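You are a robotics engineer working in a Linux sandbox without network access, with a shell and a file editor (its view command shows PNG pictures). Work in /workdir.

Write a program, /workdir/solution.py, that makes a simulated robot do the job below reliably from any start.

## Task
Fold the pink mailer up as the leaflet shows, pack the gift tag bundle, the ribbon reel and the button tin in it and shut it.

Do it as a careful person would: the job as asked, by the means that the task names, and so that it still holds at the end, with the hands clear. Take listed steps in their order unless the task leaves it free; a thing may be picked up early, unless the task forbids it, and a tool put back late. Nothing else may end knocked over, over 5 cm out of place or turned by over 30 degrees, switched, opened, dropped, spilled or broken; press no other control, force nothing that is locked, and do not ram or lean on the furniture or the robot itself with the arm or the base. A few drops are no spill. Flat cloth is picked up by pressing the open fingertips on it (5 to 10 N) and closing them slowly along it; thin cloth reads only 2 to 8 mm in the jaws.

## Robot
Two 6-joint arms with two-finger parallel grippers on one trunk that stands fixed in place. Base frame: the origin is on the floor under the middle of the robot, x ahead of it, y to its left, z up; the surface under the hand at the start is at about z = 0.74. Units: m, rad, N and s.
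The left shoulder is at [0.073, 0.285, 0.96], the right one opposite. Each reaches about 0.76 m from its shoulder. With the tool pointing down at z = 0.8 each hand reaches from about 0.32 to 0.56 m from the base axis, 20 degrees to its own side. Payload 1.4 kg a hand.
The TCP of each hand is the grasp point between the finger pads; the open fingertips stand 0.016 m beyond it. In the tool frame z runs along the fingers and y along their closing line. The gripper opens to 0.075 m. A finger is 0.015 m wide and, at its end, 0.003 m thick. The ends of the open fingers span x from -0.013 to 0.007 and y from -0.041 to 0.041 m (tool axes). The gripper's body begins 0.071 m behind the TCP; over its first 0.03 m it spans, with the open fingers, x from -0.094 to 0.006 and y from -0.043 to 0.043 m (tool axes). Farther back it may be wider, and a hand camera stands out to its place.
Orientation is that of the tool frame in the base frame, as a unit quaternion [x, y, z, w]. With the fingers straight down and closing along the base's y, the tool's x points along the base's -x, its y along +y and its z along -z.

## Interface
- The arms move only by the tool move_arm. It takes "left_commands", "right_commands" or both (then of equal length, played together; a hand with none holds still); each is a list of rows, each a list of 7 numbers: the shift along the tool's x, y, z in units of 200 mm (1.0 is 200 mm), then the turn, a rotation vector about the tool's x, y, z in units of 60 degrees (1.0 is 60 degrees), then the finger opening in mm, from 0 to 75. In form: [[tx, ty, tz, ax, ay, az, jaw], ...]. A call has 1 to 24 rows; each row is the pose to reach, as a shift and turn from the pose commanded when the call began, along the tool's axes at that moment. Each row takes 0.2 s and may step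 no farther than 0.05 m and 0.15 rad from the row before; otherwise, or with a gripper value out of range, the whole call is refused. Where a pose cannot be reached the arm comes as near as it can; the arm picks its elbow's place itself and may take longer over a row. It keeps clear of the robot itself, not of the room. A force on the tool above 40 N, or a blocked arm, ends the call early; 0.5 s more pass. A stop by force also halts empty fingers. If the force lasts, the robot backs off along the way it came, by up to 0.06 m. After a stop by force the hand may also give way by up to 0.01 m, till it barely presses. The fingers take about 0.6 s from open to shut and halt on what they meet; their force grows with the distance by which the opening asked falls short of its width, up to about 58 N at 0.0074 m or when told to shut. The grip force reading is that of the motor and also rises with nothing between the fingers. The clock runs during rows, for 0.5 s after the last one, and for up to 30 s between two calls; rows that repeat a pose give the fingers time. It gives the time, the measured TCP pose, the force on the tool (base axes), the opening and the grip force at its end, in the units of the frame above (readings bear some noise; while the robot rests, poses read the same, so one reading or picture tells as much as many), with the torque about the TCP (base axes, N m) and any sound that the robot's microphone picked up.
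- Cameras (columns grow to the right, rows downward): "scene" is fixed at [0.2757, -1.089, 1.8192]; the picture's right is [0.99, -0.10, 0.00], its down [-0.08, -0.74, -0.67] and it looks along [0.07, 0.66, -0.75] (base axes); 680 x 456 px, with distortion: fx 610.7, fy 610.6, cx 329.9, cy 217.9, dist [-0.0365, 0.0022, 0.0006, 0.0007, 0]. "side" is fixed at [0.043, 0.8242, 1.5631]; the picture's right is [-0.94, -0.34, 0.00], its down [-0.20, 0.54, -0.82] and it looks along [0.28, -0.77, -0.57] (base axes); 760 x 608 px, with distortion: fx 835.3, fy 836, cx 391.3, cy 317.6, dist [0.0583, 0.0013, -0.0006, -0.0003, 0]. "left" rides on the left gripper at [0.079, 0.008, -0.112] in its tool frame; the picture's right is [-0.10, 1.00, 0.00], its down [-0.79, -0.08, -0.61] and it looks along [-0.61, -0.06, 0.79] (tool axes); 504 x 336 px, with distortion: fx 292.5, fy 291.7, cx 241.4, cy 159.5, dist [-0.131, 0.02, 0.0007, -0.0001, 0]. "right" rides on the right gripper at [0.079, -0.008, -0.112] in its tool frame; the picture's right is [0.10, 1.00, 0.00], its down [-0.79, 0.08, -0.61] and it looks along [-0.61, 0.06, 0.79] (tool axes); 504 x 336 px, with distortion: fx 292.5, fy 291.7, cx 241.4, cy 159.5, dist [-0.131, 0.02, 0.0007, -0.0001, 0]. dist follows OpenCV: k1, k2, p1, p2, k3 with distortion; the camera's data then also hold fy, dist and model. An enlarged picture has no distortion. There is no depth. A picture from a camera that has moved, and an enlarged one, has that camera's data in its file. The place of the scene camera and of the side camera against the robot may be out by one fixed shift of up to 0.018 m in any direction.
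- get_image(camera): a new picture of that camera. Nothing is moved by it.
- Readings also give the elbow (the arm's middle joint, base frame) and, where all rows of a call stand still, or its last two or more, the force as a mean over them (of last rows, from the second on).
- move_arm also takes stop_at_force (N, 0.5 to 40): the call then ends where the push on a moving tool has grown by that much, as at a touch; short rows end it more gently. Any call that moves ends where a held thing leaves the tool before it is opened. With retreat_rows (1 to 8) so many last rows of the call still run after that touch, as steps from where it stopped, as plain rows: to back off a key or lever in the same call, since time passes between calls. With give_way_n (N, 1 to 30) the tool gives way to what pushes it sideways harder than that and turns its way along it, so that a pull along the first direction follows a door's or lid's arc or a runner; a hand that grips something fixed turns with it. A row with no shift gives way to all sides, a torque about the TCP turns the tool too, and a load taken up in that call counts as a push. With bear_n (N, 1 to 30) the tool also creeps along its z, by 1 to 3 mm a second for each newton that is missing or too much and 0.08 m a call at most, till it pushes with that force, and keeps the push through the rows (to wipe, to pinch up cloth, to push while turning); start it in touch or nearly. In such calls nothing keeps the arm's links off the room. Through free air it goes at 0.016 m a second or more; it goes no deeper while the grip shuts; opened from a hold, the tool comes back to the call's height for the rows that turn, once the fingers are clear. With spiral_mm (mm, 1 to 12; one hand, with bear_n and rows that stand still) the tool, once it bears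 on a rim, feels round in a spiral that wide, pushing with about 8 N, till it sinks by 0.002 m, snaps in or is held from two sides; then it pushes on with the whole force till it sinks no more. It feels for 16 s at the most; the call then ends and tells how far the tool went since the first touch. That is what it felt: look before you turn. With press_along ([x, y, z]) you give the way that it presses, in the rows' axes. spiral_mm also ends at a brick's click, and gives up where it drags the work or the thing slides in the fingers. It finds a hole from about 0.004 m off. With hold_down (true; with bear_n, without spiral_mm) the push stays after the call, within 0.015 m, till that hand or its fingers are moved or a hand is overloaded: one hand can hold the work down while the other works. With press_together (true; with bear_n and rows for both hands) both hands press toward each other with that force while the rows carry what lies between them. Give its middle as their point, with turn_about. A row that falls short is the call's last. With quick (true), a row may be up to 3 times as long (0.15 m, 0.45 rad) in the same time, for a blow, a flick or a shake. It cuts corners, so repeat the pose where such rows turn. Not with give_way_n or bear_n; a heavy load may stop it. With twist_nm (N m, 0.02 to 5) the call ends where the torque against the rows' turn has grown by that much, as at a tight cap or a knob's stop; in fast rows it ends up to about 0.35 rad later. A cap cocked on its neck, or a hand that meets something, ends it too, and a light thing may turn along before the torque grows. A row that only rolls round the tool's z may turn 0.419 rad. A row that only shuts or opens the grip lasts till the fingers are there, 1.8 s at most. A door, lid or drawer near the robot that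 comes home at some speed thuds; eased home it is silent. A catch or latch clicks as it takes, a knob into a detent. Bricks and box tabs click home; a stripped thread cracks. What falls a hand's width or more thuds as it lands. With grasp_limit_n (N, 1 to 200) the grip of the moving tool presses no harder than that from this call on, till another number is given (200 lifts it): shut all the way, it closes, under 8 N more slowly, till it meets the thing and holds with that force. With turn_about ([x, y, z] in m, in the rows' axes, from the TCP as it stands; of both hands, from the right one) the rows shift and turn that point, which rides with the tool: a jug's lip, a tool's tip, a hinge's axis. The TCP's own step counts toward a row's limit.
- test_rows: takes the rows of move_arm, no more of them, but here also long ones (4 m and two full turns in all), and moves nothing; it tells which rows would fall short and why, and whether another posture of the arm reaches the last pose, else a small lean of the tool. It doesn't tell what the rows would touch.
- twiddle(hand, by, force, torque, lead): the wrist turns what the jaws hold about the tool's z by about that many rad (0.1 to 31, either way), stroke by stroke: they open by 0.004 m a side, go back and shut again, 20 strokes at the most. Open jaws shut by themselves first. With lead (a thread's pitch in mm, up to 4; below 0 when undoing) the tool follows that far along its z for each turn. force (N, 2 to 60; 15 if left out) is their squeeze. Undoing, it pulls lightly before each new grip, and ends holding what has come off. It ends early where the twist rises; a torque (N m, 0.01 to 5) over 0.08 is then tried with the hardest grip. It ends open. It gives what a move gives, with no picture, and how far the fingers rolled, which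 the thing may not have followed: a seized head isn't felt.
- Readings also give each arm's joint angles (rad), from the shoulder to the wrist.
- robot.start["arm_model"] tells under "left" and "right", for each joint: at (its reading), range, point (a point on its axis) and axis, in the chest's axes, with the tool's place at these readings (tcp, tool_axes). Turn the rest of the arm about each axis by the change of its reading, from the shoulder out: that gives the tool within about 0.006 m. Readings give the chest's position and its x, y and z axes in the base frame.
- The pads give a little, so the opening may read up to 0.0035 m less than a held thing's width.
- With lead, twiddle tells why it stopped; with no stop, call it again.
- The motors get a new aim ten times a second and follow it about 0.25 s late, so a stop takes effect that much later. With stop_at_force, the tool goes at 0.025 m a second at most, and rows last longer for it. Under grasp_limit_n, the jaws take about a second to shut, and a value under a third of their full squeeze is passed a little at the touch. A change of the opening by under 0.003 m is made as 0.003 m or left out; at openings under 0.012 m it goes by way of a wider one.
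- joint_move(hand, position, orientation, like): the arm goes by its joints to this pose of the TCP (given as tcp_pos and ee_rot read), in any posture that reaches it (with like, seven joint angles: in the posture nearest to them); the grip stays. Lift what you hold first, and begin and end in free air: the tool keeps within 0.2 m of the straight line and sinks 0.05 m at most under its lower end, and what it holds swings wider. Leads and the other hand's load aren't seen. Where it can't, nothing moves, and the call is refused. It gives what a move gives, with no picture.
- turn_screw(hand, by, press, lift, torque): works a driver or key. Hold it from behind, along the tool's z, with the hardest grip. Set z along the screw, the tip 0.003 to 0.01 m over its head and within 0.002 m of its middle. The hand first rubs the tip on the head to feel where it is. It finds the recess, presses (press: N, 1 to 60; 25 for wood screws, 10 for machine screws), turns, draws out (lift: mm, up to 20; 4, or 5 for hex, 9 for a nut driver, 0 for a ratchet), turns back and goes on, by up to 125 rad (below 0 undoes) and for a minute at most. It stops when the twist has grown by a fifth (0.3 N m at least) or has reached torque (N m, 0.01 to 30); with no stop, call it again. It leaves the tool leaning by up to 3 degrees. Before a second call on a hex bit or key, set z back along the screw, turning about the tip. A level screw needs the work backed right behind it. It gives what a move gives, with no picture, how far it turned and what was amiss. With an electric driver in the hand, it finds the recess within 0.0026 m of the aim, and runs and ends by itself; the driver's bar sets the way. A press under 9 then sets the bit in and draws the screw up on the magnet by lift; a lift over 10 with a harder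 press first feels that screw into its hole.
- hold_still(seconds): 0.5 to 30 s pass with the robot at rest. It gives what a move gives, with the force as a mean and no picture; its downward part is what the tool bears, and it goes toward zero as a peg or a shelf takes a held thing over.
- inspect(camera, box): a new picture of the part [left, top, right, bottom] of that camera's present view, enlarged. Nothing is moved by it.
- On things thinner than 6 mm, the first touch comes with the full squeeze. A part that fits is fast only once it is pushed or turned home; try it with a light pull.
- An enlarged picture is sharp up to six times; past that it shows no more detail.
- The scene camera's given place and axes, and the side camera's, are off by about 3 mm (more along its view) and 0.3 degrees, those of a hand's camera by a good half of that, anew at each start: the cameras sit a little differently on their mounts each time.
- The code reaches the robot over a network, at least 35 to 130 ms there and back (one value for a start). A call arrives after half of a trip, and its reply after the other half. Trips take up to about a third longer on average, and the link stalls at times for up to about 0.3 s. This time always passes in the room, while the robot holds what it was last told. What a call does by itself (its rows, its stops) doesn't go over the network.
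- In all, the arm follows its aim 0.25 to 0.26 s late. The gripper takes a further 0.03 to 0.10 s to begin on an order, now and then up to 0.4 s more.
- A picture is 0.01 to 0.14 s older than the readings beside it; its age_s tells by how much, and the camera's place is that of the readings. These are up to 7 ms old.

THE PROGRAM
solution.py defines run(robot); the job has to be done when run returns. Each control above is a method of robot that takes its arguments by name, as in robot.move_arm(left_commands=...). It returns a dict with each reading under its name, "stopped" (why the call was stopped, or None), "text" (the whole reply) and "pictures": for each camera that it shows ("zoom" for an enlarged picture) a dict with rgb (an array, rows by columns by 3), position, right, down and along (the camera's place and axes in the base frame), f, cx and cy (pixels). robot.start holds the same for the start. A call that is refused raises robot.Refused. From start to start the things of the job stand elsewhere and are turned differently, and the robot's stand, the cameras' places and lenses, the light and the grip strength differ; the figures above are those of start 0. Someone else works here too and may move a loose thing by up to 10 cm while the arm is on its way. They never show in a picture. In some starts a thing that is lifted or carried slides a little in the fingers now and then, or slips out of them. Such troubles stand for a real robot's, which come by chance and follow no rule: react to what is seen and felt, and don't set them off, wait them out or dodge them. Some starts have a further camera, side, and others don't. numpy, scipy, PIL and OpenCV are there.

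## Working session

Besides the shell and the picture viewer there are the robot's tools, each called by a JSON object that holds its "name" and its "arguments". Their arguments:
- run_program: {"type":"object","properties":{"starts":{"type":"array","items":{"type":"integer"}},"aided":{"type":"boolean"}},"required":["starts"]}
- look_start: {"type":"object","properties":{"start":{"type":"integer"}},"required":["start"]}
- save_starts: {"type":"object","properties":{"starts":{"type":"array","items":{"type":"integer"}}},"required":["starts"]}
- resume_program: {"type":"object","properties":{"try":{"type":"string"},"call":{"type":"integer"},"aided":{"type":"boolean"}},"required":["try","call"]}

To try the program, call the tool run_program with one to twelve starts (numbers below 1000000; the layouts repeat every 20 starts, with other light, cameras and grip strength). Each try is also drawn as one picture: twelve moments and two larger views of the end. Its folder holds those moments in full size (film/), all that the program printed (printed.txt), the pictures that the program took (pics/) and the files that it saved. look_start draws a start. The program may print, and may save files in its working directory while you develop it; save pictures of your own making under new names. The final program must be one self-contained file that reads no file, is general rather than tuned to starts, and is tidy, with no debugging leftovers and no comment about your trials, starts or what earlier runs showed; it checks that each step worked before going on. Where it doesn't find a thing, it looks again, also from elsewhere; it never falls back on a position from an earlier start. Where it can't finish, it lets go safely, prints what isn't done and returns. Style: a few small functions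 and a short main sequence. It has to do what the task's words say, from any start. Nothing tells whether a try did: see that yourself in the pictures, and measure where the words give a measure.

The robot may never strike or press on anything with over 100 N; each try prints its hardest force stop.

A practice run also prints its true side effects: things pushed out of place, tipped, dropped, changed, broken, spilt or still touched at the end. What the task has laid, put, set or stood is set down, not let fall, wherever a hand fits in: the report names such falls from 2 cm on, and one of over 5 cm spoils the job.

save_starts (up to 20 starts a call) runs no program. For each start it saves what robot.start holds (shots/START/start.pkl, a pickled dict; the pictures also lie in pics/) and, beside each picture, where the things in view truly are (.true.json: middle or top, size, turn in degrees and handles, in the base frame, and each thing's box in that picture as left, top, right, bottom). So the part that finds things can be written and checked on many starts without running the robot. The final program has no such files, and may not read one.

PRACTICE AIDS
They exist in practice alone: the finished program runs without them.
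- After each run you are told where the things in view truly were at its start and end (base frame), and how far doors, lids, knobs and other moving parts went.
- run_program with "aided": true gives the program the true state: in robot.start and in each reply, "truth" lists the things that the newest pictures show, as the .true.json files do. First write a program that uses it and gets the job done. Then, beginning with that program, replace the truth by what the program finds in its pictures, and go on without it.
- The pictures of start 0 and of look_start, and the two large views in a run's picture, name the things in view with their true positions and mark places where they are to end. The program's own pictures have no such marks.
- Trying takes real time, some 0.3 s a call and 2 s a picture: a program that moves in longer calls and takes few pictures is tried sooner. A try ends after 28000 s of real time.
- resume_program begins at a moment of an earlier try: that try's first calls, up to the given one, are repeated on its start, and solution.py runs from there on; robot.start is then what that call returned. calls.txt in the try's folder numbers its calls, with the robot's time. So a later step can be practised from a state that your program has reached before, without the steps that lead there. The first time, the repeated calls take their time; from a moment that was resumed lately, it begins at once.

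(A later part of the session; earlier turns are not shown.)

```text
truly, parts that move: pink mailer front wall turns from 90 (shut) to 0 (open) degrees: 0 at the start, 0 to 154.4 on the way, 90.2 at the end; pink mailer right inner wall turns from 90 (shut) to 0 (open) degrees: 0 at the start, 0 to 109.1 on the way, 96.8 at the end; pink mailer right front ear turns from 90 (shut) to 0 (open) degrees: -0 at the start, -51.6 to 159.6 on the way, 89.4 at the end; pink mailer right wall top turns from 90 (shut) to 0 (open) degrees: -0 at the start, -0 to 99 on the way, 82.3 at the end; pink mailer left front ear turns from 90 (shut) to 0 (open) degrees: -0 at the start, -51.6 to 161.7 on the way, 89.4 at the end; pink mailer right outer wall turns from 90 (shut) to 0 (open) degrees: -0 at the start, -0.2 to 90.3 on the way, 89.5 at the end; pink mailer right back ear turns from 90 (shut) to 0 (open) degrees: 0 at the start, -38.1 to 149.1 on the way, 89.4 at the end; pink mailer left outer wall turns from 90 (shut) to 0 (open) degrees: -0 at the start, -0 to 90.5 on the way, 89.5 at the end
FAILED the gift tag bundle does not get into the mailer @ pack

start 210: the program ran to its end; ended at 986 s after 744 calls; force stops 0; side effects: tag bundle was dropped, not set down; ribbon reel was dropped, not set down; gift tag bundle was let fall 6 cm into its place; ribbon reel was let fall 6 cm into its place; picture: runs/095_start210/film.png
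truly, at the start (base frame, m): pink mailer middle [0.298, -0.041, 0.741], turned -98.0 degrees; gift tag bundle middle [0.481, 0.214, 0.748], turned -106.0 degrees; pink mailer inside top [0.302, -0.042, 0.743], turned -98.0 degrees; ribbon reel middle [0.518, -0.23, 0.748], turned 39.0 degrees; button tin middle [0.461, -0.326, 0.748], turned 74.0 degrees; pink mailer right inner wall middle [0.274, -0.219, 0.741], turned to 0.0 degrees (shut 90.0, open 0.0); pink mailer right back ear middle [0.359, -0.163, 0.741], turned to 0.0 degrees (shut 90.0, open 0.0); pink mailer right wall top middle [0.278, -0.19, 0.741], turned to -0.0 degrees (shut 90.0, open 0.0); pink mailer left front ear middle [0.237, 0.08, 0.741], turned to -0.0 degrees (shut 90.0, open 0.0); pink mailer left outer wall middle [0.314, 0.078, 0.741], turned to -0.0 degrees (shut 90.0, open 0.0); pink mailer right outer wall middle [0.282, -0.16, 0.741], turned to -0.0 degrees (shut 90.0, open 0.0); pink mailer left wall top middle [0.318, 0.107, 0.741], turned to -0.0 degrees (shut 90.0, open 0.0); pink mailer right lid wing middle [0.438, -0.162, 0.741], turned to 0.0 degrees (shut 90.0, open 0.0); pink mailer front wall middle [0.221, -0.031, 0.741], turned to 0.0 degrees (shut 90.0, open 0.0); pink mailer left inner wall middle [0.322, 0.136, 0.741], turned to -0.0 degrees (shut 90.0, open 0.0); pink mailer left back ear middle [0.389, 0.06, 0.741], turned to 0.0 degrees (shut 90.0, open 0.0)
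truly, at the end (base frame, m): pink mailer middle [0.268, -0.033, 0.741], turned -94.0 degrees; gift tag bundle middle [0.258, 0.034, 0.751], turned 176.0 degrees; pink mailer inside top [0.272, -0.033, 0.743], turned -94.0 degrees; ribbon reel middle [0.238, -0.107, 0.768], turned 176.0 degrees; button tin middle [0.266, -0.058, 0.751], turned 163.0 degrees; pink mailer right lid wing middle [0.272, -0.113, 0.829], turned to 97.3 degrees (shut 90.0, open 0.0); pink mailer left lid wing middle [0.282, 0.047, 0.829], turned to 95.3 degrees (shut 90.0, open 0.0); pink mailer left wall top middle [0.274, 0.057, 0.795], turned to 80.4 degrees (shut 90.0, open 0.0); pink mailer right wall top middle [0.262, -0.123, 0.795], turned to 85.0 degrees (shut 90.0, open 0.0); pink mailer right back ear middle [0.291, -0.125, 0.766], turned to 89.4 degrees (shut 90.0, open 0.0); pink mailer left outer wall middle [0.274, 0.061, 0.768], turned to 89.5 degrees (shut 90.0, open 0.0); pink mailer right outer wall middle [0.262, -0.126, 0.768], turned to 89.5 degrees (shut 90.0, open 0.0); pink mailer left back ear middle [0.303, 0.055, 0.766], turned to 89.5 degrees (shut 90.0, open 0.0); pink mailer left inner wall middle [0.274, 0.053, 0.77], turned to 98.7 degrees (shut 90.0, open 0.0); pink mailer right inner wall middle [0.263, -0.119, 0.769], turned to 94.2 degrees (shut 90.0, open 0.0); pink mailer left front ear middle [0.245, 0.059, 0.767], turned to 89.4 degrees (shut 90.0, open 0.0)
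truly, parts that move: pink mailer right inner wall turns from 90 (shut) to 0 (open) degrees: 0 at the start, 0 to 109.2 on the way, 94.2 at the end; pink mailer right back ear turns from 90 (shut) to 0 (open) degrees: 0 at the start, -22 to 153.2 on the way, 89.4 at the end; pink mailer right wall top turns from 90 (shut) to 0 (open) degrees: -0 at the start, -0 to 99 on the way, 85 at the end; pink mailer left front ear turns from 90 (shut) to 0 (open) degrees: -0 at the start, -45.5 to 161.5 on the way, 89.4 at the end; pink mailer left outer wall turns from 90 (shut) to 0 (open) degrees: -0 at the start, -0 to 90.5 on the way, 89.5 at the end; pink mailer right outer wall turns from 90 (shut) to 0 (open) degrees: -0 at the start, -0 to 90.5 on the way, 89.5 at the end; pink mailer left wall top turns from 90 (shut) to 0 (open) degrees: -0 at the start, -0 to 99.2 on the way, 80.4 at the end; pink mailer right lid wing turns from 90 (shut) to 0 (open) degrees: 0 at the start, 0 to 172 on the way, 97.3 at the end
FAILED the lid does not stay shut @ shut/shut
```

```bash
cd /workdir/runs; for s in 201 204; do echo "=== $s"; grep -n -A200 "CK ck5" 095_start$s/log.txt | grep -v "^.*thing " | cut -c1-170 | tail -90; done
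```

```text
=== 201
193: 528 CK ck5_528 fold the wings t=788
194- 531 look hold/look (437.7 -19.3 -39.3) err(-1.1 0.0 0.0) front=89/90 back=90/? tL=90/83 iL=90/96 tR=90/84
195- 534 pinched fold/hold R (-52 -38 29) e(0 4 3) F(0 -1 0) w2.4
196- 541 look hold/look (440.2 0.1 0.1) err(-0.4 1.1 0.4) back=91/90 tL=90/83 iL=90/96 tR=90/84
197: 541 CK ck5_541 fold_wing t=799
198- 544 pinched fold_wing/start_wing L (57 105 113) e(2 -1 3) F(1 -0 6) w2.0
199- 557 look fold_wing/look (437.6 -0.2 0.7) err(-0.0 0.8 1.0) lid=-2/-2 iL=90/96 wL=100/98 tR=90/84
200- 563 look hold/look (437.7 -0.9 0.6) err(0.1 0.1 0.9) front=89/? back=89/? tL=90/83 iL=90/96 tR=90/84
201- 566 pinched fold/hold L (-50 41 28) e(1 -1 2) F(-7 2 3) w2.4
202- 573 look hold/look (438.2 -2.8 -0.6) err(0.6 0.2 0.7) back=88/89 tL=90/83 iL=90/96 tR=90/84
203: 573 CK ck5_573 fold_wing t=845
204- 576 pinched fold_wing/start_wing R (56 -106 111) e(2 0 1) F(-4 1 -0) w2.0
205- 588 look fold_wing/look (438.8 -2.0 -0.0) err(0.2 -0.0 0.3) lid=0/-2 tL=90/83 iL=90/96 wR=98/98
206- 588 CK ck6_588 shut the lid t=874
207- 592 pinched shut/start_flap R (60 -39 178) e(3 1 2) F(7 4 3) w2.0
208- 597 CK ck6_597 start_lid t=893
209- 598 ~start_lid:1359 R (65 -25 215) e(10 -0 27) F(-7 -5 -2) w35.0
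210- 599 ~start_lid:1359 R (34 -25 131) e(-4 -0 -1) F(-3 -1 6) w30.9
211- 600 ~start_lid:1359 R (37 -24 112) e(-0 1 2) F(-1 -0 5) w31.1
212- 601 ~start_lid:1359 R (37 -23 112) e(-1 2 2) F(-9 -3 0) w31.3
213- 602 ~start_lid:1360 L (-51 45 27) e(-0 1 1) F(2 -1 1) w22.4
214- 603 ~start_lid:1360 L (-52 68 104) e(-0 -1 2) F(-1 -0 -5) w22.4
215- 606 ~start_lid:1362 R (-2 -23 69) e(1 2 -0) F(1 1 4) w31.3
216- 607 ~start_lid:1363 R (17 -23 96) e(5 2 0) F(-2 -1 1) w31.3
217- 608 ~start_lid:1364 R (3 -24 89) e(2 1 0) F(5 3 -3) w66.3
218- 609 ~start_lid:1365 R (-28 -58 134) e(0 -0 -2) F(4 3 -2) w66.3
219- 613 look start_lid/look (437.6 -4.9 3.5) moved(-2.8 -3.9 3.0) err(-1.0 0.1 0.8) lid=33/? flap=84/? tL=90/83 iL=90/96 tR=90/84
220- 613 CK ck6_613 lower_lid t=921
221- 614 ~lower_lid:1381 R (-6 -24 141) e(-1 1 -2) F(1 -0 2) w48.3
222- 615 ~lower_lid:1382 R (-2 -24 141) e(4 1 -2) F(8 3 0) w48.3
223- 616 ~lower_lid:1382 R (-9 -26 138) e(-3 -1 -4) F(4 1 -2) w48.3
224- 617 ~lower_lid:1383 R (-7 -25 116) e(0 1 -3) F(-0 -0 5) w45.4
225- 618 ~lower_lid:1384 R (-3 -26 102) e(-3 0 -3) F(6 2 0) w32.3
226- 619 ~lower_lid:1385 R (-16 -26 85) e(-3 1 -3) F(5 3 1) w32.1
227- 620 ~lower_lid:1386 R (-18 -26 71) e(-1 0 -2) F(0 -1 5) w33.8
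228- 621 ~lower_lid:1388 R (-17 -23 79) e(14 2 2) F(-5 -2 4) w36.2
229- 622 ~lower_lid:1390 R (-33 -26 66) e(4 -1 8) F(2 -2 16) w42.0
230- 623 ~lower_lid:1391 R (-34 -26 63) e(3 -1 5) F(-0 -3 23) w42.0
231- 624 ~lower_lid:1392 R (-33 -27 159) e(4 -2 1) F(1 -0 -3) w42.3
232- 628 look see_lid/look (430.6 -7.2 1.4) moved(-7.2 -1.9 -2.1) err(0.0 0.7 0.7) lid=79/46 flap=89/85 tL=90/83 iL=90/96 tR=90/84
233- 635 look see_lid/look (430.2 -7.4 1.5) err(-0.4 0.6 0.8) lid=48/? flap=87/85 tL=90/83 iL=90/96 tR=90/84
234- 636 snap see_lid 48 lid=nan flap=85 wL=97 wR=98 (0.4 -0.6 -0.8)
235- 636 CK ck6_636 lower_lid t=950
236- 637 ~lower_lid:1381 R (-15 -23 114) e(1 2 0) F(1 -1 2) w63.1
237- 638 ~lower_lid:1382 R (-19 -27 113) e(-3 -2 -2) F(4 3 -0) w63.1
238- 639 ~lower_lid:1382 R (-12 -21 117) e(4 4 3) F(-2 -1 -2) w63.1
239- 640 ~lower_lid:1383 R (-14 -24 91) e(2 2 -1) F(-5 -0 3) w63.1
240- 641 ~lower_lid:1384 R (-12 -25 79) e(-5 1 -4) F(5 3 0) w42.2
241- 642 ~lower_lid:1385 R (-23 -28 77) e(-8 -1 -8) F(4 3 -1) w33.2
242- 643 ~lower_lid:1386 R (-24 -27 64) e(-7 -1 -7) F(-0 -1 5) w33.2
243- 644 ~lower_lid:1388 R (-23 -26 72) e(9 -1 -3) F(-5 -2 1) w36.7
244- 645 ~lower_lid:1390 R (-32 -24 67) e(6 1 10) F(0 -2 17) w42.3
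245- 646 ~lower_lid:1391 R (-35 -25 62) e(4 -0 6) F(-1 -2 25) w42.3
246- 647 ~lower_lid:1392 R (-35 -26 155) e(3 -1 -1) F(1 -1 -4) w42.7
247- 651 look see_lid/look (428.7 -11.8 -2.4) moved(-1.6 -4.4 -3.9) err(0.1 0.1 -0.1) lid=49/? flap=86/85 tL=90/83 iL=90/96 tR=90/84
248- 658 look see_lid/look (428.6 -12.0 -2.4) err(0.1 -0.0 -0.1) lid=49/? flap=86/85 tL=90/83 iL=90/96 tR=90/84
249- 659 snap see_lid 49 lid=nan flap=85 wL=97 wR=98 (-0.1 0.0 0.1)
250- 659 CK ck6_659 lower_lid t=977
251- 660 ~lower_lid:1381 R (-18 -24 113) e(-1 1 1) F(0 -0 2) w64.8
252- 661 ~lower_lid:1383 R (-17 -23 88) e(-0 3 -1) F(-5 -1 3) w64.8
253- 662 ~lower_lid:1384 R (-12 -26 78) e(-4 1 -3) F(4 4 0) w42.2
254- 663 ~lower_lid:1385 R (-25 -29 72) e(-9 -2 -10) F(3 3 -1) w33.3
255- 664 ~lower_lid:1386 R (-21 -27 68) e(-2 -0 -2) F(1 -0 5) w33.2
256- 665 ~lower_lid:1388 R (-26 -25 72) e(8 0 -2) F(-5 -3 3) w36.4
257- 666 ~lower_lid:1390 R (-31 -22 68) e(8 3 12) F(-0 -4 17) w42.8
258- 667 ~lower_lid:1391 R (-33 -24 64) e(6 1 8) F(-2 -2 24) w42.8
259- 668 ~lower_lid:1392 R (-36 -26 153) e(3 -1 -2) F(1 -0 -4) w43.2
260- 678 look see_lid/look (441.0 -14.0 -3.2) moved(12.5 -1.5 -0.8) err(-0.5 -0.0 0.1) lid=68/? flap=95/104 tL=90/83 iL=90/96 tR=90/84
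261- 683 snap see_lid 71 lid=67 flap=104 wL=98 wR=98 (0.5 0.0 -0.1)
262- 684 ~press_lid:1397 R (-32 4 108) e(-0 4 -2) F(1 -0 2) w0.0
263- 685 ~press_lid:1398 R (-35 3 69) e(-3 3 13) F(-2 -2 19) w0.0
264- 686 ~press_lid:1399 R (-37 1 63) e(-5 1 7) F(-2 -0 28) w0.0
265- 687 ~press_lid:1400 R (-29 2 132) e(3 2 2) F(0 0 -2) w0.0
266- 697 look see_lid/look (441.2 -14.2 -3.1) err(-0.3 -0.2 0.2) lid=70/69 flap=101/102 tL=90/83 iL=90/96 tR=90/84
267- 702 snap see_lid 72 lid=69 flap=102 wL=97 wR=98 (0.3 0.2 -0.2)
268- 703 ~press_lid:1397 R (-37 4 109) e(-5 4 -1) F(-0 -0 2) w0.0
269- 704 ~press_lid:1398 R (-36 0 69) e(-4 0 13) F(-3 0 18) w0.0
270- 705 ~press_lid:1399 R (-39 -0 64) e(-7 -0 8) F(-3 -2 26) w0.0
271- 706 ~press_lid:1400 R (-32 1 132) e(0 1 2) F(-1 1 -4) w0.0
272- 716 look see_lid/look (442.1 -14.0 -3.2) err(-0.4 0.0 0.1) lid=51/? flap=86/85 tL=90/83 iL=90/96 tR=90/84
273- 723 look see_lid/look (441.9 -13.9 -3.2) err(-0.6 0.1 0.1) lid=51/? flap=86/85 tL=90/83 iL=90/96 tR=90/84
274- 724 snap see_lid 50 lid=nan flap=85 wL=97 wR=98 (0.6 -0.1 -0.1)
275- 726 snap end lid=nan flap=85 wL=97 wR=98 base=0 (0.6 -0.1 -0.1)
276- 727 FAILED the lid does not stay shut @ shut/shut t=1046 real=2136 tR=84 wR=98 wL=97 tL=83 oR=90 oL=90 feL=89 iR=96 iL=96 beL=89 flap=85 base=0
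=== 204
175: 483 CK ck5_483 fold the wings t=686
176- 486 look hold/look (421.2 2.2 -39.9) err(0.5 -0.5 -0.1) front=89/? back=89/? tR=90/84
177- 489 pinched fold/hold R (-51 -38 28) e(0 4 2) F(0 2 0) w2.2
178- 496 look hold/look (439.5 0.6 0.8) err(1.4 2.7 -0.4) back=89/90 tR=90/84
179: 496 CK ck5_496 fold_wing t=696
180- 499 pinched fold_wing/start_wing L (57 105 114) e(1 -1 4) F(-0 1 5) w1.9
181- 512 look fold_wing/look (437.9 1.1 0.4) err(0.7 1.2 -0.8) lid=0/-2 wL=108/98 tR=90/84
182- 518 look hold/look (438.0 -0.2 0.5) err(0.8 -0.1 -0.7) front=89/? back=88/? wL=107/98 tR=90/84
183- 521 pinched fold/hold L (-48 41 28) e(3 -1 2) F(-1 0 3) w2.5
184- 534 look hold/look (439.9 -1.2 -0.7) err(0.7 -0.1 0.1) back=89/89 wL=106/98
185: 534 CK ck5_534 fold_wing t=740
186- 537 pinched fold_wing/start_wing R (56 -105 113) e(4 1 3) F(10 0 0) w2.1
187- 549 look fold_wing/look (440.6 -2.6 -0.4) err(0.3 -1.5 -0.6) lid=-0/-2 wL=105/98 wR=89/98
188- 549 CK ck6_549 shut the lid t=769
189- 553 pinched shut/start_flap R (60 -39 186) e(3 1 9) F(-11 -4 0) w1.9
190- 558 CK ck6_558 start_lid t=787
191- 559 ~start_lid:1359 R (58 -21 187) e(5 4 -2) F(-10 -4 -4) w34.9
192- 560 ~start_lid:1359 R (32 -27 133) e(-4 -2 1) F(-3 -2 6) w29.0
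193- 561 ~start_lid:1359 R (40 -25 110) e(3 0 -0) F(-3 -2 3) w31.0
194- 562 ~start_lid:1359 R (36 -26 111) e(-0 -1 1) F(-5 -1 -4) w30.9
195- 563 ~start_lid:1360 L (-51 44 28) e(1 -1 1) F(-2 2 1) w21.5
196- 564 ~start_lid:1360 L (-48 67 102) e(4 -4 -0) F(0 -1 -2) w21.5
197- 567 ~start_lid:1362 R (-4 -25 69) e(-0 0 0) F(1 2 4) w31.0
198- 568 ~start_lid:1363 R (15 -24 95) e(4 1 0) F(-3 -1 -1) w31.0
199- 569 ~start_lid:1364 R (4 -25 88) e(4 0 1) F(6 3 -3) w65.7
200- 570 ~start_lid:1365 R (-27 -59 138) e(3 -2 3) F(4 4 -1) w65.7
201- 574 look start_lid/look (433.2 -4.1 2.5) moved(-7.4 -1.5 2.6) err(-0.1 -0.0 -0.7) lid=31/? flap=81/? wL=105/98 tR=90/84 wR=89/98
202- 574 CK ck6_574 lower_lid t=816
203- 575 ~lower_lid:1381 R (-6 -27 145) e(2 -2 -1) F(1 -1 3) w46.6
204- 576 ~lower_lid:1382 R (-4 -23 146) e(3 2 -0) F(-0 -1 2) w46.6
205- 577 ~lower_lid:1382 R (-11 -27 146) e(-4 -2 -0) F(6 1 -0) w46.6
206- 578 ~lower_lid:1383 R (-7 -27 117) e(1 -0 -3) F(-1 -1 4) w46.0
207- 579 ~lower_lid:1384 R (-11 -28 102) e(-10 -1 -3) F(6 2 1) w31.5
208- 580 ~lower_lid:1385 R (-18 -27 84) e(-4 -1 -2) F(5 2 2) w31.5
209- 581 ~lower_lid:1386 R (-20 -27 70) e(-3 -1 -2) F(-0 -1 7) w34.0
210- 582 ~lower_lid:1388 R (-29 -27 72) e(3 -2 -4) F(-6 -3 2) w37.0
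211- 583 ~lower_lid:1390 R (-31 -24 68) e(7 1 11) F(1 -2 17) w42.8
212- 584 ~lower_lid:1391 R (-32 -26 65) e(6 -1 9) F(-0 -4 23) w42.8
213- 585 ~lower_lid:1392 R (-36 -27 158) e(2 -2 1) F(-0 -0 -4) w43.0
214- 589 look see_lid/look (431.8 -3.0 -2.5) moved(-1.3 1.2 -4.9) err(-0.4 0.1 -0.7) lid=47/? flap=82/? wL=104/98 tR=90/84 wR=90/98
215- 596 look see_lid/look (431.9 -2.6 -2.4) err(-0.4 0.5 -0.6) lid=47/? flap=82/? wL=104/98 tR=90/84 wR=91/98
216- 597 snap see_lid 46 lid=nan flap=nan wL=98 wR=98 (0.4 -0.5 0.6)
217- 597 CK ck6_597 lower_lid t=845
218- 598 ~lower_lid:1381 R (-26 -29 116) e(-6 -4 -2) F(-1 -1 2) w60.0
219- 599 ~lower_lid:1382 R (-18 -25 114) e(2 -0 -4) F(-8 -5 0) w60.0
220- 600 ~lower_lid:1382 R (-21 -25 119) e(-1 -0 1) F(-1 -0 -3) w60.0
221- 601 ~lower_lid:1383 R (-15 -24 94) e(3 2 1) F(-4 -1 3) w60.1
222- 602 ~lower_lid:1384 R (-17 -29 80) e(-8 -3 -4) F(5 4 0) w40.6
223- 603 ~lower_lid:1385 R (-20 -31 79) e(-4 -4 -5) F(5 4 -1) w32.3
224- 604 ~lower_lid:1386 R (-23 -31 68) e(-4 -4 -2) F(-1 -2 8) w35.1
225- 605 ~lower_lid:1388 R (-27 -28 72) e(7 -3 -2) F(-5 -3 3) w36.4
226- 606 ~lower_lid:1390 R (-31 -26 70) e(9 -1 15) F(-1 -4 17) w42.1
227- 607 ~lower_lid:1391 R (-33 -29 64) e(7 -4 9) F(-1 -5 26) w42.1
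228- 608 ~lower_lid:1392 R (-36 -28 155) e(4 -3 0) F(1 -0 -3) w42.4
229- 618 look see_lid/look (443.9 -7.0 -2.8) moved(12.2 -3.8 -0.3) err(-0.3 -0.9 0.0) lid=69/? flap=95/? wL=104/98 tR=90/84 wR=91/98
230- 623 snap see_lid 73 lid=nan flap=nan wL=98 wR=98 (0.3 0.9 -0.0)
231- 624 ~press_lid:1397 R (-33 0 108) e(-1 0 -2) F(-0 -0 2) w0.0
232- 625 ~press_lid:1398 R (-35 -0 71) e(-3 -0 15) F(-2 -3 18) w0.0
233- 626 ~press_lid:1399 R (-37 -5 63) e(-5 -5 7) F(-1 -1 28) w0.0
234- 627 ~press_lid:1400 R (-29 3 133) e(3 3 3) F(-0 -0 -4) w0.0
235- 631 look see_lid/look (443.6 -5.5 -2.8) err(0.3 0.6 0.0) lid=49/? flap=82/? tR=90/84
236- 638 look see_lid/look (443.7 -5.8 -2.8) err(0.4 0.3 0.0) lid=49/? flap=82/? tR=90/84
237- 639 snap see_lid 49 lid=nan flap=nan wL=98 wR=98 (-0.4 -0.3 -0.0)
238- 639 CK ck6_639 lower_lid t=887
239- 640 ~lower_lid:1381 R (-21 -26 115) e(-1 -1 1) F(1 0 2) w63.0
240- 641 ~lower_lid:1383 R (-16 -24 90) e(-0 2 0) F(-8 -2 2) w63.1
241- 642 ~lower_lid:1384 R (-13 -26 77) e(-5 1 -4) F(6 3 0) w42.4
242- 643 ~lower_lid:1385 R (-24 -29 75) e(-9 -3 -8) F(3 4 -0) w33.3
243- 644 ~lower_lid:1386 R (-23 -30 68) e(-5 -3 -3) F(1 -0 6) w33.1
244- 645 ~lower_lid:1388 R (-28 -27 72) e(5 -2 -3) F(-5 -2 2) w36.4
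245- 646 ~lower_lid:1390 R (-33 -25 70) e(5 0 13) F(-0 -4 16) w42.1
246- 647 ~lower_lid:1391 R (-34 -28 66) e(5 -3 10) F(-0 -2 26) w42.0
247- 648 ~lower_lid:1392 R (-36 -28 156) e(2 -3 -1) F(-0 -0 -4) w42.3
248- 658 look see_lid/look (453.3 -9.8 -2.5) moved(9.8 -3.5 0.3) err(0.1 -0.7 -0.7) lid=69/? flap=95/? tR=90/84
249- 663 snap see_lid 73 lid=nan flap=nan wL=98 wR=98 (-0.1 0.7 0.7)
250- 664 ~press_lid:1397 R (-34 1 110) e(-2 1 0) F(0 -0 3) w0.0
251- 665 ~press_lid:1398 R (-34 -0 72) e(-2 -0 16) F(0 -1 20) w0.0
252- 666 ~press_lid:1399 R (-38 -4 63) e(-6 -4 7) F(-1 -1 28) w0.0
253- 667 ~press_lid:1400 R (-29 2 133) e(3 2 3) F(-1 1 -4) w0.0
254- 671 look see_lid/look (456.9 -6.9 -3.1) moved(3.5 3.0 -0.6) err(-0.3 0.1 -0.4) lid=49/? flap=82/? tR=90/84
255- 678 look see_lid/look (457.1 -7.3 -3.1) err(-0.1 -0.3 -0.3) lid=50/? flap=82/? tR=90/84
256- 679 snap see_lid 49 lid=nan flap=nan wL=98 wR=98 (0.1 0.3 0.3)
257- 681 snap end lid=nan flap=nan wL=98 wR=98 base=0 (0.1 0.3 0.3)
258- 682 FAILED the lid does not stay shut @ shut/shut t=934 real=2057 wL=98 tL=91 wR=98 tR=84 oL=90 oR=90 feL=89 feR=89 iL=88 iR=96 beL=89 base=0
```

```bash
cd /workdir/runs; grep -H -E "DROP|NO SIDE|STOP|REFUSED" 095_start*/log.txt | cut -c1-170
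```

```text
095_start192/log.txt:   0 NO SIDE
095_start192/log.txt: 273 STOP roll/play6 stopped in row 6 (left hand): the held thing left the tool; 
095_start192/log.txt: 322 DROP gift tag bundle [-21. 114.  92.]
095_start192/log.txt: 466 DROP button tin [ 103. -240.   76.]
095_start198/log.txt: 324 STOP roll/play6 stopped in row 6 (right hand): the held thing left the tool;
095_start198/log.txt: 458 DROP ribbon reel [ -14. -131.   81.]
095_start198/log.txt: 549 REFUSED joint_move it found no way there; nothing moved
095_start198/log.txt: 550 REFUSED joint_move it found no way there; nothing moved
095_start198/log.txt: 600 DROP button tin [-14. -90.  78.]
095_start198/log.txt: 780 STOP lower_lid/play6 stopped in row 3 (right hand): the held thing left the tool;
095_start198/log.txt: 784 STOP lower_lid/play6 stopped in row 9 (right hand): the held thing left the tool;
095_start198/log.txt: 819 STOP lower_lid/play6 stopped in row 6 (right hand): the held thing left the tool;
095_start200/log.txt:   0 NO SIDE
095_start200/log.txt: 250 STOP roll/play6 stopped in row 6 (right hand): the held thing left the tool;
095_start200/log.txt: 378 DROP ribbon reel [ -13. -115.   78.]
095_start201/log.txt:   0 NO SIDE
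095_start201/log.txt: 233 STOP roll/play6 stopped in row 6 (right hand): the held thing left the tool;
095_start201/log.txt: 278 STOP roll/play6 stopped in row 6 (left hand): the held thing left the tool; 
095_start201/log.txt: 360 DROP ribbon reel [-13. -93.  77.]
095_start202/log.txt: 300 STOP roll/play6 stopped in row 6 (right hand): the held thing left the tool;
095_start202/log.txt: 301 STOP play6/play6 stopped in row 1 (right hand): the held thing left the tool;
095_start202/log.txt: 343 STOP roll/play6 stopped in row 6 (left hand): the held thing left the tool; 
095_start202/log.txt: 433 DROP ribbon reel [  34. -182.   83.]
095_start202/log.txt: 603 DROP button tin [  78. -221.   76.]
095_start203/log.txt: 275 STOP roll/play6 stopped in row 6 (right hand): the held thing left the tool;
095_start203/log.txt: 318 STOP roll/play6 stopped in row 6 (left hand): the held thing left the tool; 
095_start203/log.txt: 373 DROP gift tag bundle [-24. 158.  92.]
095_start203/log.txt: 516 DROP ribbon reel [-15. -29.  75.]
095_start203/log.txt: 544 DROP button tin [ -15. -136.   79.]
095_start204/log.txt:   0 NO SIDE
095_start204/log.txt: 235 STOP roll/play6 stopped in row 6 (right hand): the held thing left the tool;
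095_start204/log.txt: 281 STOP roll/play6 stopped in row 6 (left hand): the held thing left the tool; 
095_start204/log.txt: 357 DROP ribbon reel [ -15. -116.   78.]
095_start204/log.txt: 439 REFUSED joint_move it found no way there; nothing moved
095_start204/log.txt: 440 REFUSED joint_move it found no way there; nothing moved
095_start204/log.txt: 472 DROP button tin [-10. -44.  75.]
095_start205/log.txt:   0 NO SIDE
095_start205/log.txt: 358 STOP roll/play6 stopped in row 6 (left hand): the held thing left the tool; 
095_start205/log.txt: 440 DROP ribbon reel [ -13. -132.   79.]
095_start206/log.txt:   0 NO SIDE
095_start206/log.txt: 228 STOP roll/play6 stopped in row 6 (right hand): the held thing left the tool;
095_start207/log.txt: 141 STOP bend/play6 stopped in row 2 (left hand): the arm was blocked; the comma
095_start207/log.txt: 236 STOP roll/play6 stopped in row 6 (right hand): the held thing left the tool;
095_start207/log.txt: 286 STOP roll/play6 stopped in row 6 (left hand): the held thing left the tool; 
095_start207/log.txt: 342 DROP gift tag bundle [-130.  238.   52.]
095_start207/log.txt: 397 DROP ribbon reel [  34. -182.   86.]
095_start207/log.txt: 551 DROP button tin [  88. -218.   87.]
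095_start209/log.txt: 317 STOP roll/play6 stopped in row 6 (right hand): the held thing left the tool;
095_start209/log.txt: 375 STOP roll/play6 stopped in row 6 (left hand): the held thing left the tool; 
095_start209/log.txt: 446 DROP gift tag bundle [-18.  91.  93.]
095_start210/log.txt:   0 NO SIDE
095_start210/log.txt: 339 STOP roll/play6 stopped in row 6 (left hand): the held thing left the tool; 
095_start210/log.txt: 388 DROP gift tag bundle [-14.  68.  91.]
095_start210/log.txt: 420 DROP ribbon reel [-13. -69.  78.]
095_start210/log.txt: 444 DROP button tin [ 249. -215.   59.]
095_start210/log.txt: 659 STOP lower_lid/play6 stopped in row 9 (right hand): the held thing left the tool;
095_start210/log.txt: 722 STOP lower_lid/play6 stopped in row 9 (right hand): the held thing left the tool;
```

```bash
cd /workdir/runs; echo "=== 201"; sed -n '/CK ck4/,/CK ck5/p' 095_start201/log.txt | cut -c1-150 | grep -v "thing find" | sed -e 's/ tL=.*//' | head -120
```

```text
=== 201
 295 CK ck4_295 pack the things t=464
 301 look hold/look (459.9 -4.4 -41.3) moved(5.2 -3.9 -1.1) err(-1.0 0.1 0.0) back=89/89
 307 look park/look (460.2 -4.4 -41.3) err(-0.8 0.2 0.0)
 307 CK ck4_307 stow t=476
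 313 thing sight tag 0.88 (392.0 334.0 -165.0) (406.0 328.0 -165) z8
 318 ~put_in:1595 L (-11 -6 77) e(-1 -6 -3) F(-0 -0 -2) w35.9
 319 ~put_in:1595 L (-8 -1 80) e(2 -1 -0) F(-0 -1 -4) w35.9
 320 ~put_in:1595 L (-13 1 78) e(-3 1 -2) F(4 0 -3) w35.9
 321 ~put_in:1595 L (-6 -1 26) e(-2 -1 -1) F(-6 -2 2) w35.9
 322 ~put_in:1595 L (-3 1 27) e(1 1 0) F(-3 0 2) w35.9
 323 ~put_in:1597 L (0 0 11) e(2 0 4) F(-4 -2 3) w35.9
 324 ~put_in:1602 L (1 1 12) e(1 0 1) F(-2 -1 -0) w35.9
 325 ~put_in:1602 L (1 1 12) e(1 0 1) F(-2 -1 -0) w42.8
 326 ~put_in:1603 L (-31 206 81) e(-1 1 1) F(-6 -5 0) w42.8
 330 look stow/look (460.1 -4.7 -41.1) err(-0.7 0.0 0.1)
 332 covered 2660 tag(-2 -1 11) reel(206 -262 8) tin(293 -156 8)
 333 CK ck4_333 stow t=521
 351 thing sight reel 0.92 (445.0 -339.0 0.0) (456.0 -340.0 -132) z8
 358 ~put_in:1595 R (-15 -85 81) e(-5 -125 1) F(-0 -7 1) w49.0
 359 ~put_in:1595 R (-16 -89 80) e(-6 -129 -0) F(-1 -7 1) w75.0
 360 ~put_in:1595 R (-16 -89 80) e(-6 -129 -0) F(-1 -6 -1) w23.5
 360 DROP ribbon reel [-13. -93.  77.]
 361 ~put_in:1602 R (-17 -89 80) e(-1 0 0) F(0 -3 1) w23.5
 362 ~put_in:1602 R (-17 -88 80) e(-1 1 1) F(0 -3 -1) w56.4
 363 ~put_in:1603 R (69 -204 81) e(-1 1 1) F(-4 -3 0) w56.4
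 367 look stow/look (460.0 -4.8 -41.2) err(-0.6 -0.2 0.1)
 369 covered 2692 tag(-2 -1 11) reel(-17 -146 8) tin(293 -156 8)
 370 CK ck4_370 stow t=571
 377 look hold/look (459.9 -4.6 -40.7) err(-0.9 -0.1 0.6) front=95/90 back=89/?
 380 pinched park/hold R (-46 -38 29) e(3 4 3) F(-1 -1 2) w2.6
 387 look hold/look (460.0 129.7 0.1) err(-2.3 1.8 0.4) back=90/90
 393 look park/look (460.6 128.5 0.0) err(-0.7 0.6 0.3)
 395 thing sight reel 0.80 (354.0 -103.0 0.0) (363.0 -106.0 2) z8
 401 CK ck4_401 stow t=609
 418 look hold/look (452.0 144.7 -0.4) moved(-8.6 16.1 -0.5) front=95/? back=93/?
 421 pinched park/hold R (-45 -37 30) e(4 5 4) F(-2 -2 2) w2.4
 428 look hold/look (445.4 -9.0 -40.1) moved(-1.3 -19.1 -0.1) back=90/?
 434 look park/look (445.4 -8.6 -39.7)
 436 thing sight reel 0.86 (365.0 -328.0 0.0) None
 441 ~put_in:1595 R (-10 41 78) e(0 1 -2) F(-1 -9 -0) w49.0
 442 ~put_in:1595 R (-11 35 79) e(-1 -5 -1) F(1 1 -4) w49.0
 443 ~put_in:1595 R (-9 44 83) e(1 4 3) F(-2 -9 1) w49.0
 444 HEARD carry/play6 right hand out of reach, approached as far as the arm can row 13 (row 13: the arm would meet the other arm; short by 0.009 m an
 447 ~put_in:1600 R (145 -293 20) e(3 4 1) F(-0 1 4) w49.0
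 448 ~put_in:1600 R (146 -292 7) e(4 5 3) F(0 -1 3) w49.0
 449 ~put_in:1600 R (147 -291 8) e(1 1 1) F(-1 1 0) w49.0
 450 ~put_in:1600 R (147 -290 8) e(1 1 1) F(-1 -0 -0) w69.9
 451 ~put_in:1600 R (159 -282 113) e(12 10 7) F(-0 0 -3) w69.9
 465 look pack/look (445.6 -8.6 -39.7) err(-0.3 0.4 0.6)
 467 covered 2692 tag(-2 -1 11) reel(141 -292 8) tin(299 -148 8)
 468 CK ck4_468 stow t=690
 478 thing sight reel 0.86 (367.0 -324.0 0.0) (377.0 -325.0 3) z8
 485 ~put_in:1595 R (-13 43 81) e(-3 3 1) F(-2 -9 -1) w49.0
 486 ~put_in:1595 R (-13 31 73) e(-3 -9 -7) F(0 2 1) w49.0
 487 ~put_in:1595 R (-7 45 83) e(3 5 3) F(-1 0 -2) w49.0
 488 ~put_in:1595 R (-4 68 26) e(-0 -0 -1) F(-2 -12 2) w49.0
 489 ~put_in:1597 R (-1 55 9) e(1 8 3) F(-1 1 2) w49.0
 490 ~put_in:1602 R (1 48 10) e(2 2 1) F(0 5 -0) w49.0
 491 ~put_in:1602 R (1 48 10) e(2 2 1) F(0 4 -0) w55.8
 493 ~put_in:1603 R (73 -212 82) e(3 1 2) F(-5 -3 -0) w55.9
 497 look stow/look (446.3 -8.6 -40.1) moved(0.5 -7.6 -0.3) err(-0.5 0.2 0.2)
 499 covered 5004 tag(-2 -1 11) reel(-1 48 11) tin(299 -149 8)
 500 CK ck4_500 stow t=742
 506 thing sight tin 0.93 (580.0 -317.0 0.0) (591.0 -317.0 127) z8
 512 ~put_in:1595 R (-9 -37 80) e(1 3 0) F(-1 -7 0) w47.3
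 513 ~put_in:1595 R (-10 -42 80) e(-0 -2 0) F(2 6 -2) w47.3
 514 ~put_in:1595 R (-10 -41 78) e(0 -1 -2) F(2 5 -1) w47.3
 515 ~put_in:1595 R (-2 -63 27) e(2 5 0) F(1 7 -3) w47.3
 516 ~put_in:1595 R (-4 -67 26) e(0 1 -1) F(1 8 -4) w47.3
 517 ~put_in:1597 R (-1 -49 9) e(1 2 3) F(-2 -6 5) w47.3
 518 ~put_in:1602 R (0 -41 10) e(1 0 1) F(-1 -4 0) w47.3
 519 ~put_in:1602 R (0 -41 10) e(1 1 1) F(-2 -3 -0) w54.2
 520 ~put_in:1603 R (72 -197 80) e(2 0 -0) F(-4 -4 -1) w54.2
 524 look stow/look (438.0 -19.3 -39.3) moved(0.6 -5.5 0.8) err(-0.8 0.2 0.0)
 526 covered 6948 tag(-1 2 11) reel(-2 49 11) tin(-3 -41 11)
 528 CK ck5_528 fold the wings t=788
```

```bash
cd /workdir/runs; echo "=== 206"; sed -n '/CK ck3/,$p' 095_start206/log.txt | cut -c1-170 | head -120; grep -h "covered" 09[45]_start*/log.txt | grep -c .
```

```text
=== 206
 215 CK ck3_215 fold the side walls t=355
 215 CK ck3_215 fold_side t=355
 216 ~fold_side:1228 R (84 -98 76) e(-3 2 -2) F(10 -1 -3) w0.0
 217 ~fold_side:1228 R (52 -100 86) e(5 -0 1) F(8 -2 -2) w0.0
 218 ~fold_side:1228 R (45 -185 84) e(3 -0 -1) F(9 -2 -2) w0.0
 222 look right_back/look (416.7 0.8 -0.2) err(0.7 -0.4 0.1) back=89/90
 223 ~fold_side:1230 R (-28 -234 26) e(0 -2 1) F(0 -1 4) w0.0
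 224 ~fold_side:1230 R (-25 -194 6) e(3 -4 -2) F(5 -3 -4) w0.0
 225 ~fold_side:1230 R (-16 -190 14) e(-1 -3 0) F(-5 -1 2) w0.0
 227 ~fold_side:1231 R (-12 -73 26) e(-3 4 -0) F(-3 -3 4) w46.2
 228 STOP roll/play6 stopped in row 6 (right hand): the held thing left the tool;
 229 ~fold_side:1236 R (-4 -88 15) e(3 2 4) F(2 3 -3) w10.2
 229 ~fold_side:1236 R (-4 -88 15) e(3 2 4) F(2 3 -3) w10.2
 230 ~fold_side:1236 R (-5 -88 14) e(2 2 3) F(-3 1 3) w9.2
 231 ~fold_side:1236 R (-6 -87 14) e(1 3 5) F(-4 -5 4) w9.2
 232 HEARD lock_tab/play6 heard click
 232 ~fold_side:1236 R (-8 -88 6) e(-1 2 -3) F(0 1 13) w9.2
 233 ~fold_side:1236 R (-5 -90 8) e(2 -0 -1) F(1 0 -6) w9.5
 234 ~fold_side:1236 R (-8 -91 9) e(-1 -2 -0) F(0 0 -3) w24.5
 235 ~fold_side:1238 R (-4 -88 96) e(3 1 2) F(-0 -1 -3) w24.1
 236 ~fold_side:1242 R (-3 -86 71) e(-3 -1 -1) F(-1 -0 3) w0.0
 237 ~fold_side:1242 R (7 -81 75) e(7 4 3) F(-4 -2 -0) w0.0
 238 ~fold_side:1242 R (1 -85 74) e(1 1 2) F(4 2 -1) w0.0
 239 ~fold_side:1242 R (-1 -86 73) e(-1 -0 1) F(-1 0 4) w0.0
 240 ~fold_side:1242 R (3 -84 61) e(3 2 2) F(-0 1 3) w0.0
 241 ~fold_side:1242 R (-0 -83 57) e(-0 2 -0) F(2 2 16) w0.0
 242 ~fold_side:1242 R (2 -85 114) e(2 1 4) F(-1 -0 -3) w0.0
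 246 look fold_side/look (416.0 2.5 -0.1) err(1.0 0.3 0.1) back=88/89 oR=89/? tR=86/? iR=89/?
 252 look hold/look (416.4 3.3 0.1) err(1.4 1.1 0.4) front=88/? back=88/?
 255 pinched fold/hold R (-49 -39 30) e(3 3 4) F(-0 -0 5) w2.4
 262 look hold/look (416.1 5.2 0.6) err(0.1 1.1 -0.1) back=88/89
 262 CK ck3_262 fold_side t=422
 263 ~fold_side:1230 L (-30 235 23) e(-2 3 -2) F(1 1 3) w0.0
 264 ~fold_side:1230 L (-28 190 5) e(0 -0 -3) F(5 3 -4) w0.0
 265 ~fold_side:1230 L (-14 188 15) e(1 1 1) F(-6 -1 2) w0.0
 267 ~fold_side:1231 L (-22 81 18) e(-13 4 -8) F(-6 4 1) w45.9
 268 ~fold_side:1236 L (-8 90 10) e(-1 0 -1) F(5 -4 -4) w9.9
 269 ~fold_side:1236 L (-6 86 12) e(1 -4 2) F(-0 -3 -0) w3.1
 270 ~fold_side:1236 L (-10 91 10) e(-3 2 -1) F(-4 1 0) w23.8
 271 ~fold_side:1238 L (-5 89 99) e(1 -1 3) F(-0 0 -3) w23.8
 275 look fold_side/look (413.3 4.1 0.8) err(0.3 1.9 0.1) back=87/89 oL=1/? tL=-0/? iL=1/?
 275 CK ck3_275 fold_side t=445
 276 ~fold_side:1230 L (-29 233 24) e(-1 1 -1) F(0 2 3) w0.0
 277 ~fold_side:1230 L (-28 192 8) e(0 2 -0) F(5 4 -3) w0.0
 278 ~fold_side:1230 L (-16 188 16) e(-1 1 2) F(-4 -0 1) w0.0
 280 ~fold_side:1231 L (-23 85 15) e(-14 8 -10) F(-6 4 2) w45.2
 281 ~fold_side:1236 L (-5 90 11) e(2 1 0) F(5 -4 -4) w10.2
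 282 ~fold_side:1236 L (-5 88 11) e(2 -2 0) F(2 -4 -0) w2.7
 283 ~fold_side:1236 L (-9 90 9) e(-3 0 -1) F(1 -1 -2) w23.8
 284 ~fold_side:1238 L (-5 89 97) e(2 -1 1) F(-0 -0 -4) w23.8
 288 look fold_side/look (410.9 5.8 1.2) err(-0.0 0.6 -0.5) back=88/89 oL=1/? tL=-1/? iL=2/?
 288 CK ck3_288 fold_side t=469
 289 ~fold_side:1230 L (-29 235 24) e(-1 3 -1) F(1 1 3) w0.0
 290 ~fold_side:1230 L (-26 191 7) e(2 1 -1) F(6 2 -5) w0.0
 291 ~fold_side:1230 L (-15 189 15) e(-0 2 1) F(-5 -0 0) w0.0
 293 ~fold_side:1231 L (-22 81 16) e(-13 3 -9) F(-4 4 2) w45.6
 294 ~fold_side:1236 L (-5 89 13) e(2 -0 2) F(5 -5 -2) w9.2
 295 ~fold_side:1236 L (-5 86 12) e(2 -4 2) F(2 -4 0) w3.1
 296 ~fold_side:1236 L (-10 90 10) e(-3 0 -0) F(0 -1 -0) w23.8
 297 ~fold_side:1238 L (-5 88 98) e(2 -2 2) F(0 -0 -3) w23.8
 301 look fold_side/look (412.4 5.8 1.2) err(0.5 1.7 -0.6) back=88/89 oL=2/? tL=-1/? iL=2/?
 302 FAILED the left side wall does not lock @ fold_sides t=493 real=1202 feR=89 front=90 iR=85 tR=94 oR=90 beR=89 back=89 lid=0 wR=1 feL=92 wL=-8 base=0
79
```

```bash
cd /workdir/runs; ls 095_start206 | grep -v -E "^(look|ck|thing)" ; sed -n '252,268p' 095_start206/calls.txt | cut -c1-260; ls 095_start206/film; grep -h -E "fold_side:12[0-9]+ L \(-(2|3)[0-9] (19|18)" 09[45]_start*/log.txt | head -40; for d in 09[45]_start*; do echo $d $(grep -c "fold_side t=" $d/log.txt); done | tr '\n' ';'
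```

```text
calls.txt
film
film.png
log.txt
pics
printed.txt
solution.py
252 413.9 s get_image
253 416.0 s move_arm
254 417.4 s move_arm
255 418.9 s move_arm
256 419.7 s move_arm
257 420.5 s move_arm
258 421.3 s move_arm
259 422.1 s move_arm
260 422.2 s inspect
261 422.3 s get_image
262 422.4 s get_image
263 425.8 s move_arm
264 427.9 s move_arm
265 429.3 s move_arm
266 435.2 s move_arm
267 436.9 s move_arm
268 438.7 s move_arm
00_0s.png
01_17s.png
02_46s.png
03_71s.png
04_92s.png
05_110s.png
06_155s.png
07_205s.png
08_263s.png
09_327s.png
10_459s.png
11_495s.png
 291 ~fold_side:1223 L (-31 192 3) e(-3 2 -5) F(5 3 -4) w0.0
 299 ~fold_side:1223 L (-26 193 5) e(2 3 -3) F(5 5 -4) w0.0
 268 ~fold_side:1223 L (-25 194 8) e(3 4 -0) F(5 3 -4) w0.0
 270 ~fold_side:1223 L (-30 191 5) e(-2 1 -3) F(5 2 -4) w0.0
 271 ~fold_side:1223 L (-21 189 13) e(-6 2 -1) F(-7 1 1) w0.0
 324 ~fold_side:1223 L (-25 193 6) e(3 3 -2) F(4 3 -4) w0.0
 296 ~fold_side:1223 L (-26 192 5) e(2 2 -3) F(6 4 -4) w0.0
 297 ~fold_side:1223 L (-20 190 10) e(-5 3 -4) F(-7 1 2) w0.0
 334 ~fold_side:1223 L (-26 191 8) e(2 1 -0) F(5 3 -4) w0.0
 296 ~fold_side:1223 L (-25 196 5) e(3 6 -3) F(6 4 -2) w0.0
 434 ~fold_side:1223 L (-26 194 6) e(2 4 -2) F(6 4 -5) w0.0
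 302 ~fold_side:1223 L (-27 190 6) e(1 -0 -2) F(5 2 -3) w0.0
 255 ~fold_side:1223 L (-28 191 5) e(0 1 -3) F(5 4 -3) w0.0
 269 ~fold_side:1230 L (-27 192 5) e(1 2 -3) F(5 4 -4) w0.0
 370 ~fold_side:1230 L (-28 192 7) e(-0 2 -1) F(5 3 -4) w0.0
 291 ~fold_side:1230 L (-25 195 6) e(3 5 -2) F(5 5 -4) w0.0
 274 ~fold_side:1230 L (-29 190 6) e(-1 -0 -2) F(5 3 -3) w0.0
 339 ~fold_side:1230 L (-27 191 6) e(1 1 -2) F(5 4 -4) w0.0
 314 ~fold_side:1230 L (-28 192 5) e(-0 2 -3) F(5 3 -5) w0.0
 315 ~fold_side:1230 L (-20 190 13) e(-5 3 -1) F(-6 2 3) w0.0
 277 ~fold_side:1230 L (-27 195 5) e(1 5 -3) F(5 4 -3) w0.0
 278 ~fold_side:1230 L (-20 191 12) e(-5 4 -2) F(-4 1 1) w0.0
 354 ~fold_side:1230 L (-23 196 4) e(5 6 -4) F(6 4 -4) w0.0
 264 ~fold_side:1230 L (-28 190 5) e(0 -0 -3) F(5 3 -4) w0.0
 277 ~fold_side:1230 L (-28 192 8) e(0 2 -0) F(5 4 -3) w0.0
 290 ~fold_side:1230 L (-26 191 7) e(2 1 -1) F(6 2 -5) w0.0
 282 ~fold_side:1230 L (-28 191 7) e(0 1 -1) F(5 3 -5) w0.0
 371 ~fold_side:1230 L (-28 191 7) e(0 1 -1) F(4 3 -3) w0.0
 335 ~fold_side:1230 L (-27 190 6) e(1 0 -2) F(6 4 -4) w0.0
094_start168 2;094_start176 2;094_start180 2;094_start181 2;094_start182 2;094_start183 2;094_start184 2;094_start185 2;094_start189 2;094_start192 4;094_start194 2;094_start198 0;095_start192 2;095_start198 2;095_start200 2;095_start201 2;095_start202 2;095_start203 2;095_start204 2;095_start205 2;095_start206 4;095_start207 2;095_start209 2;095_start210 2;
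```

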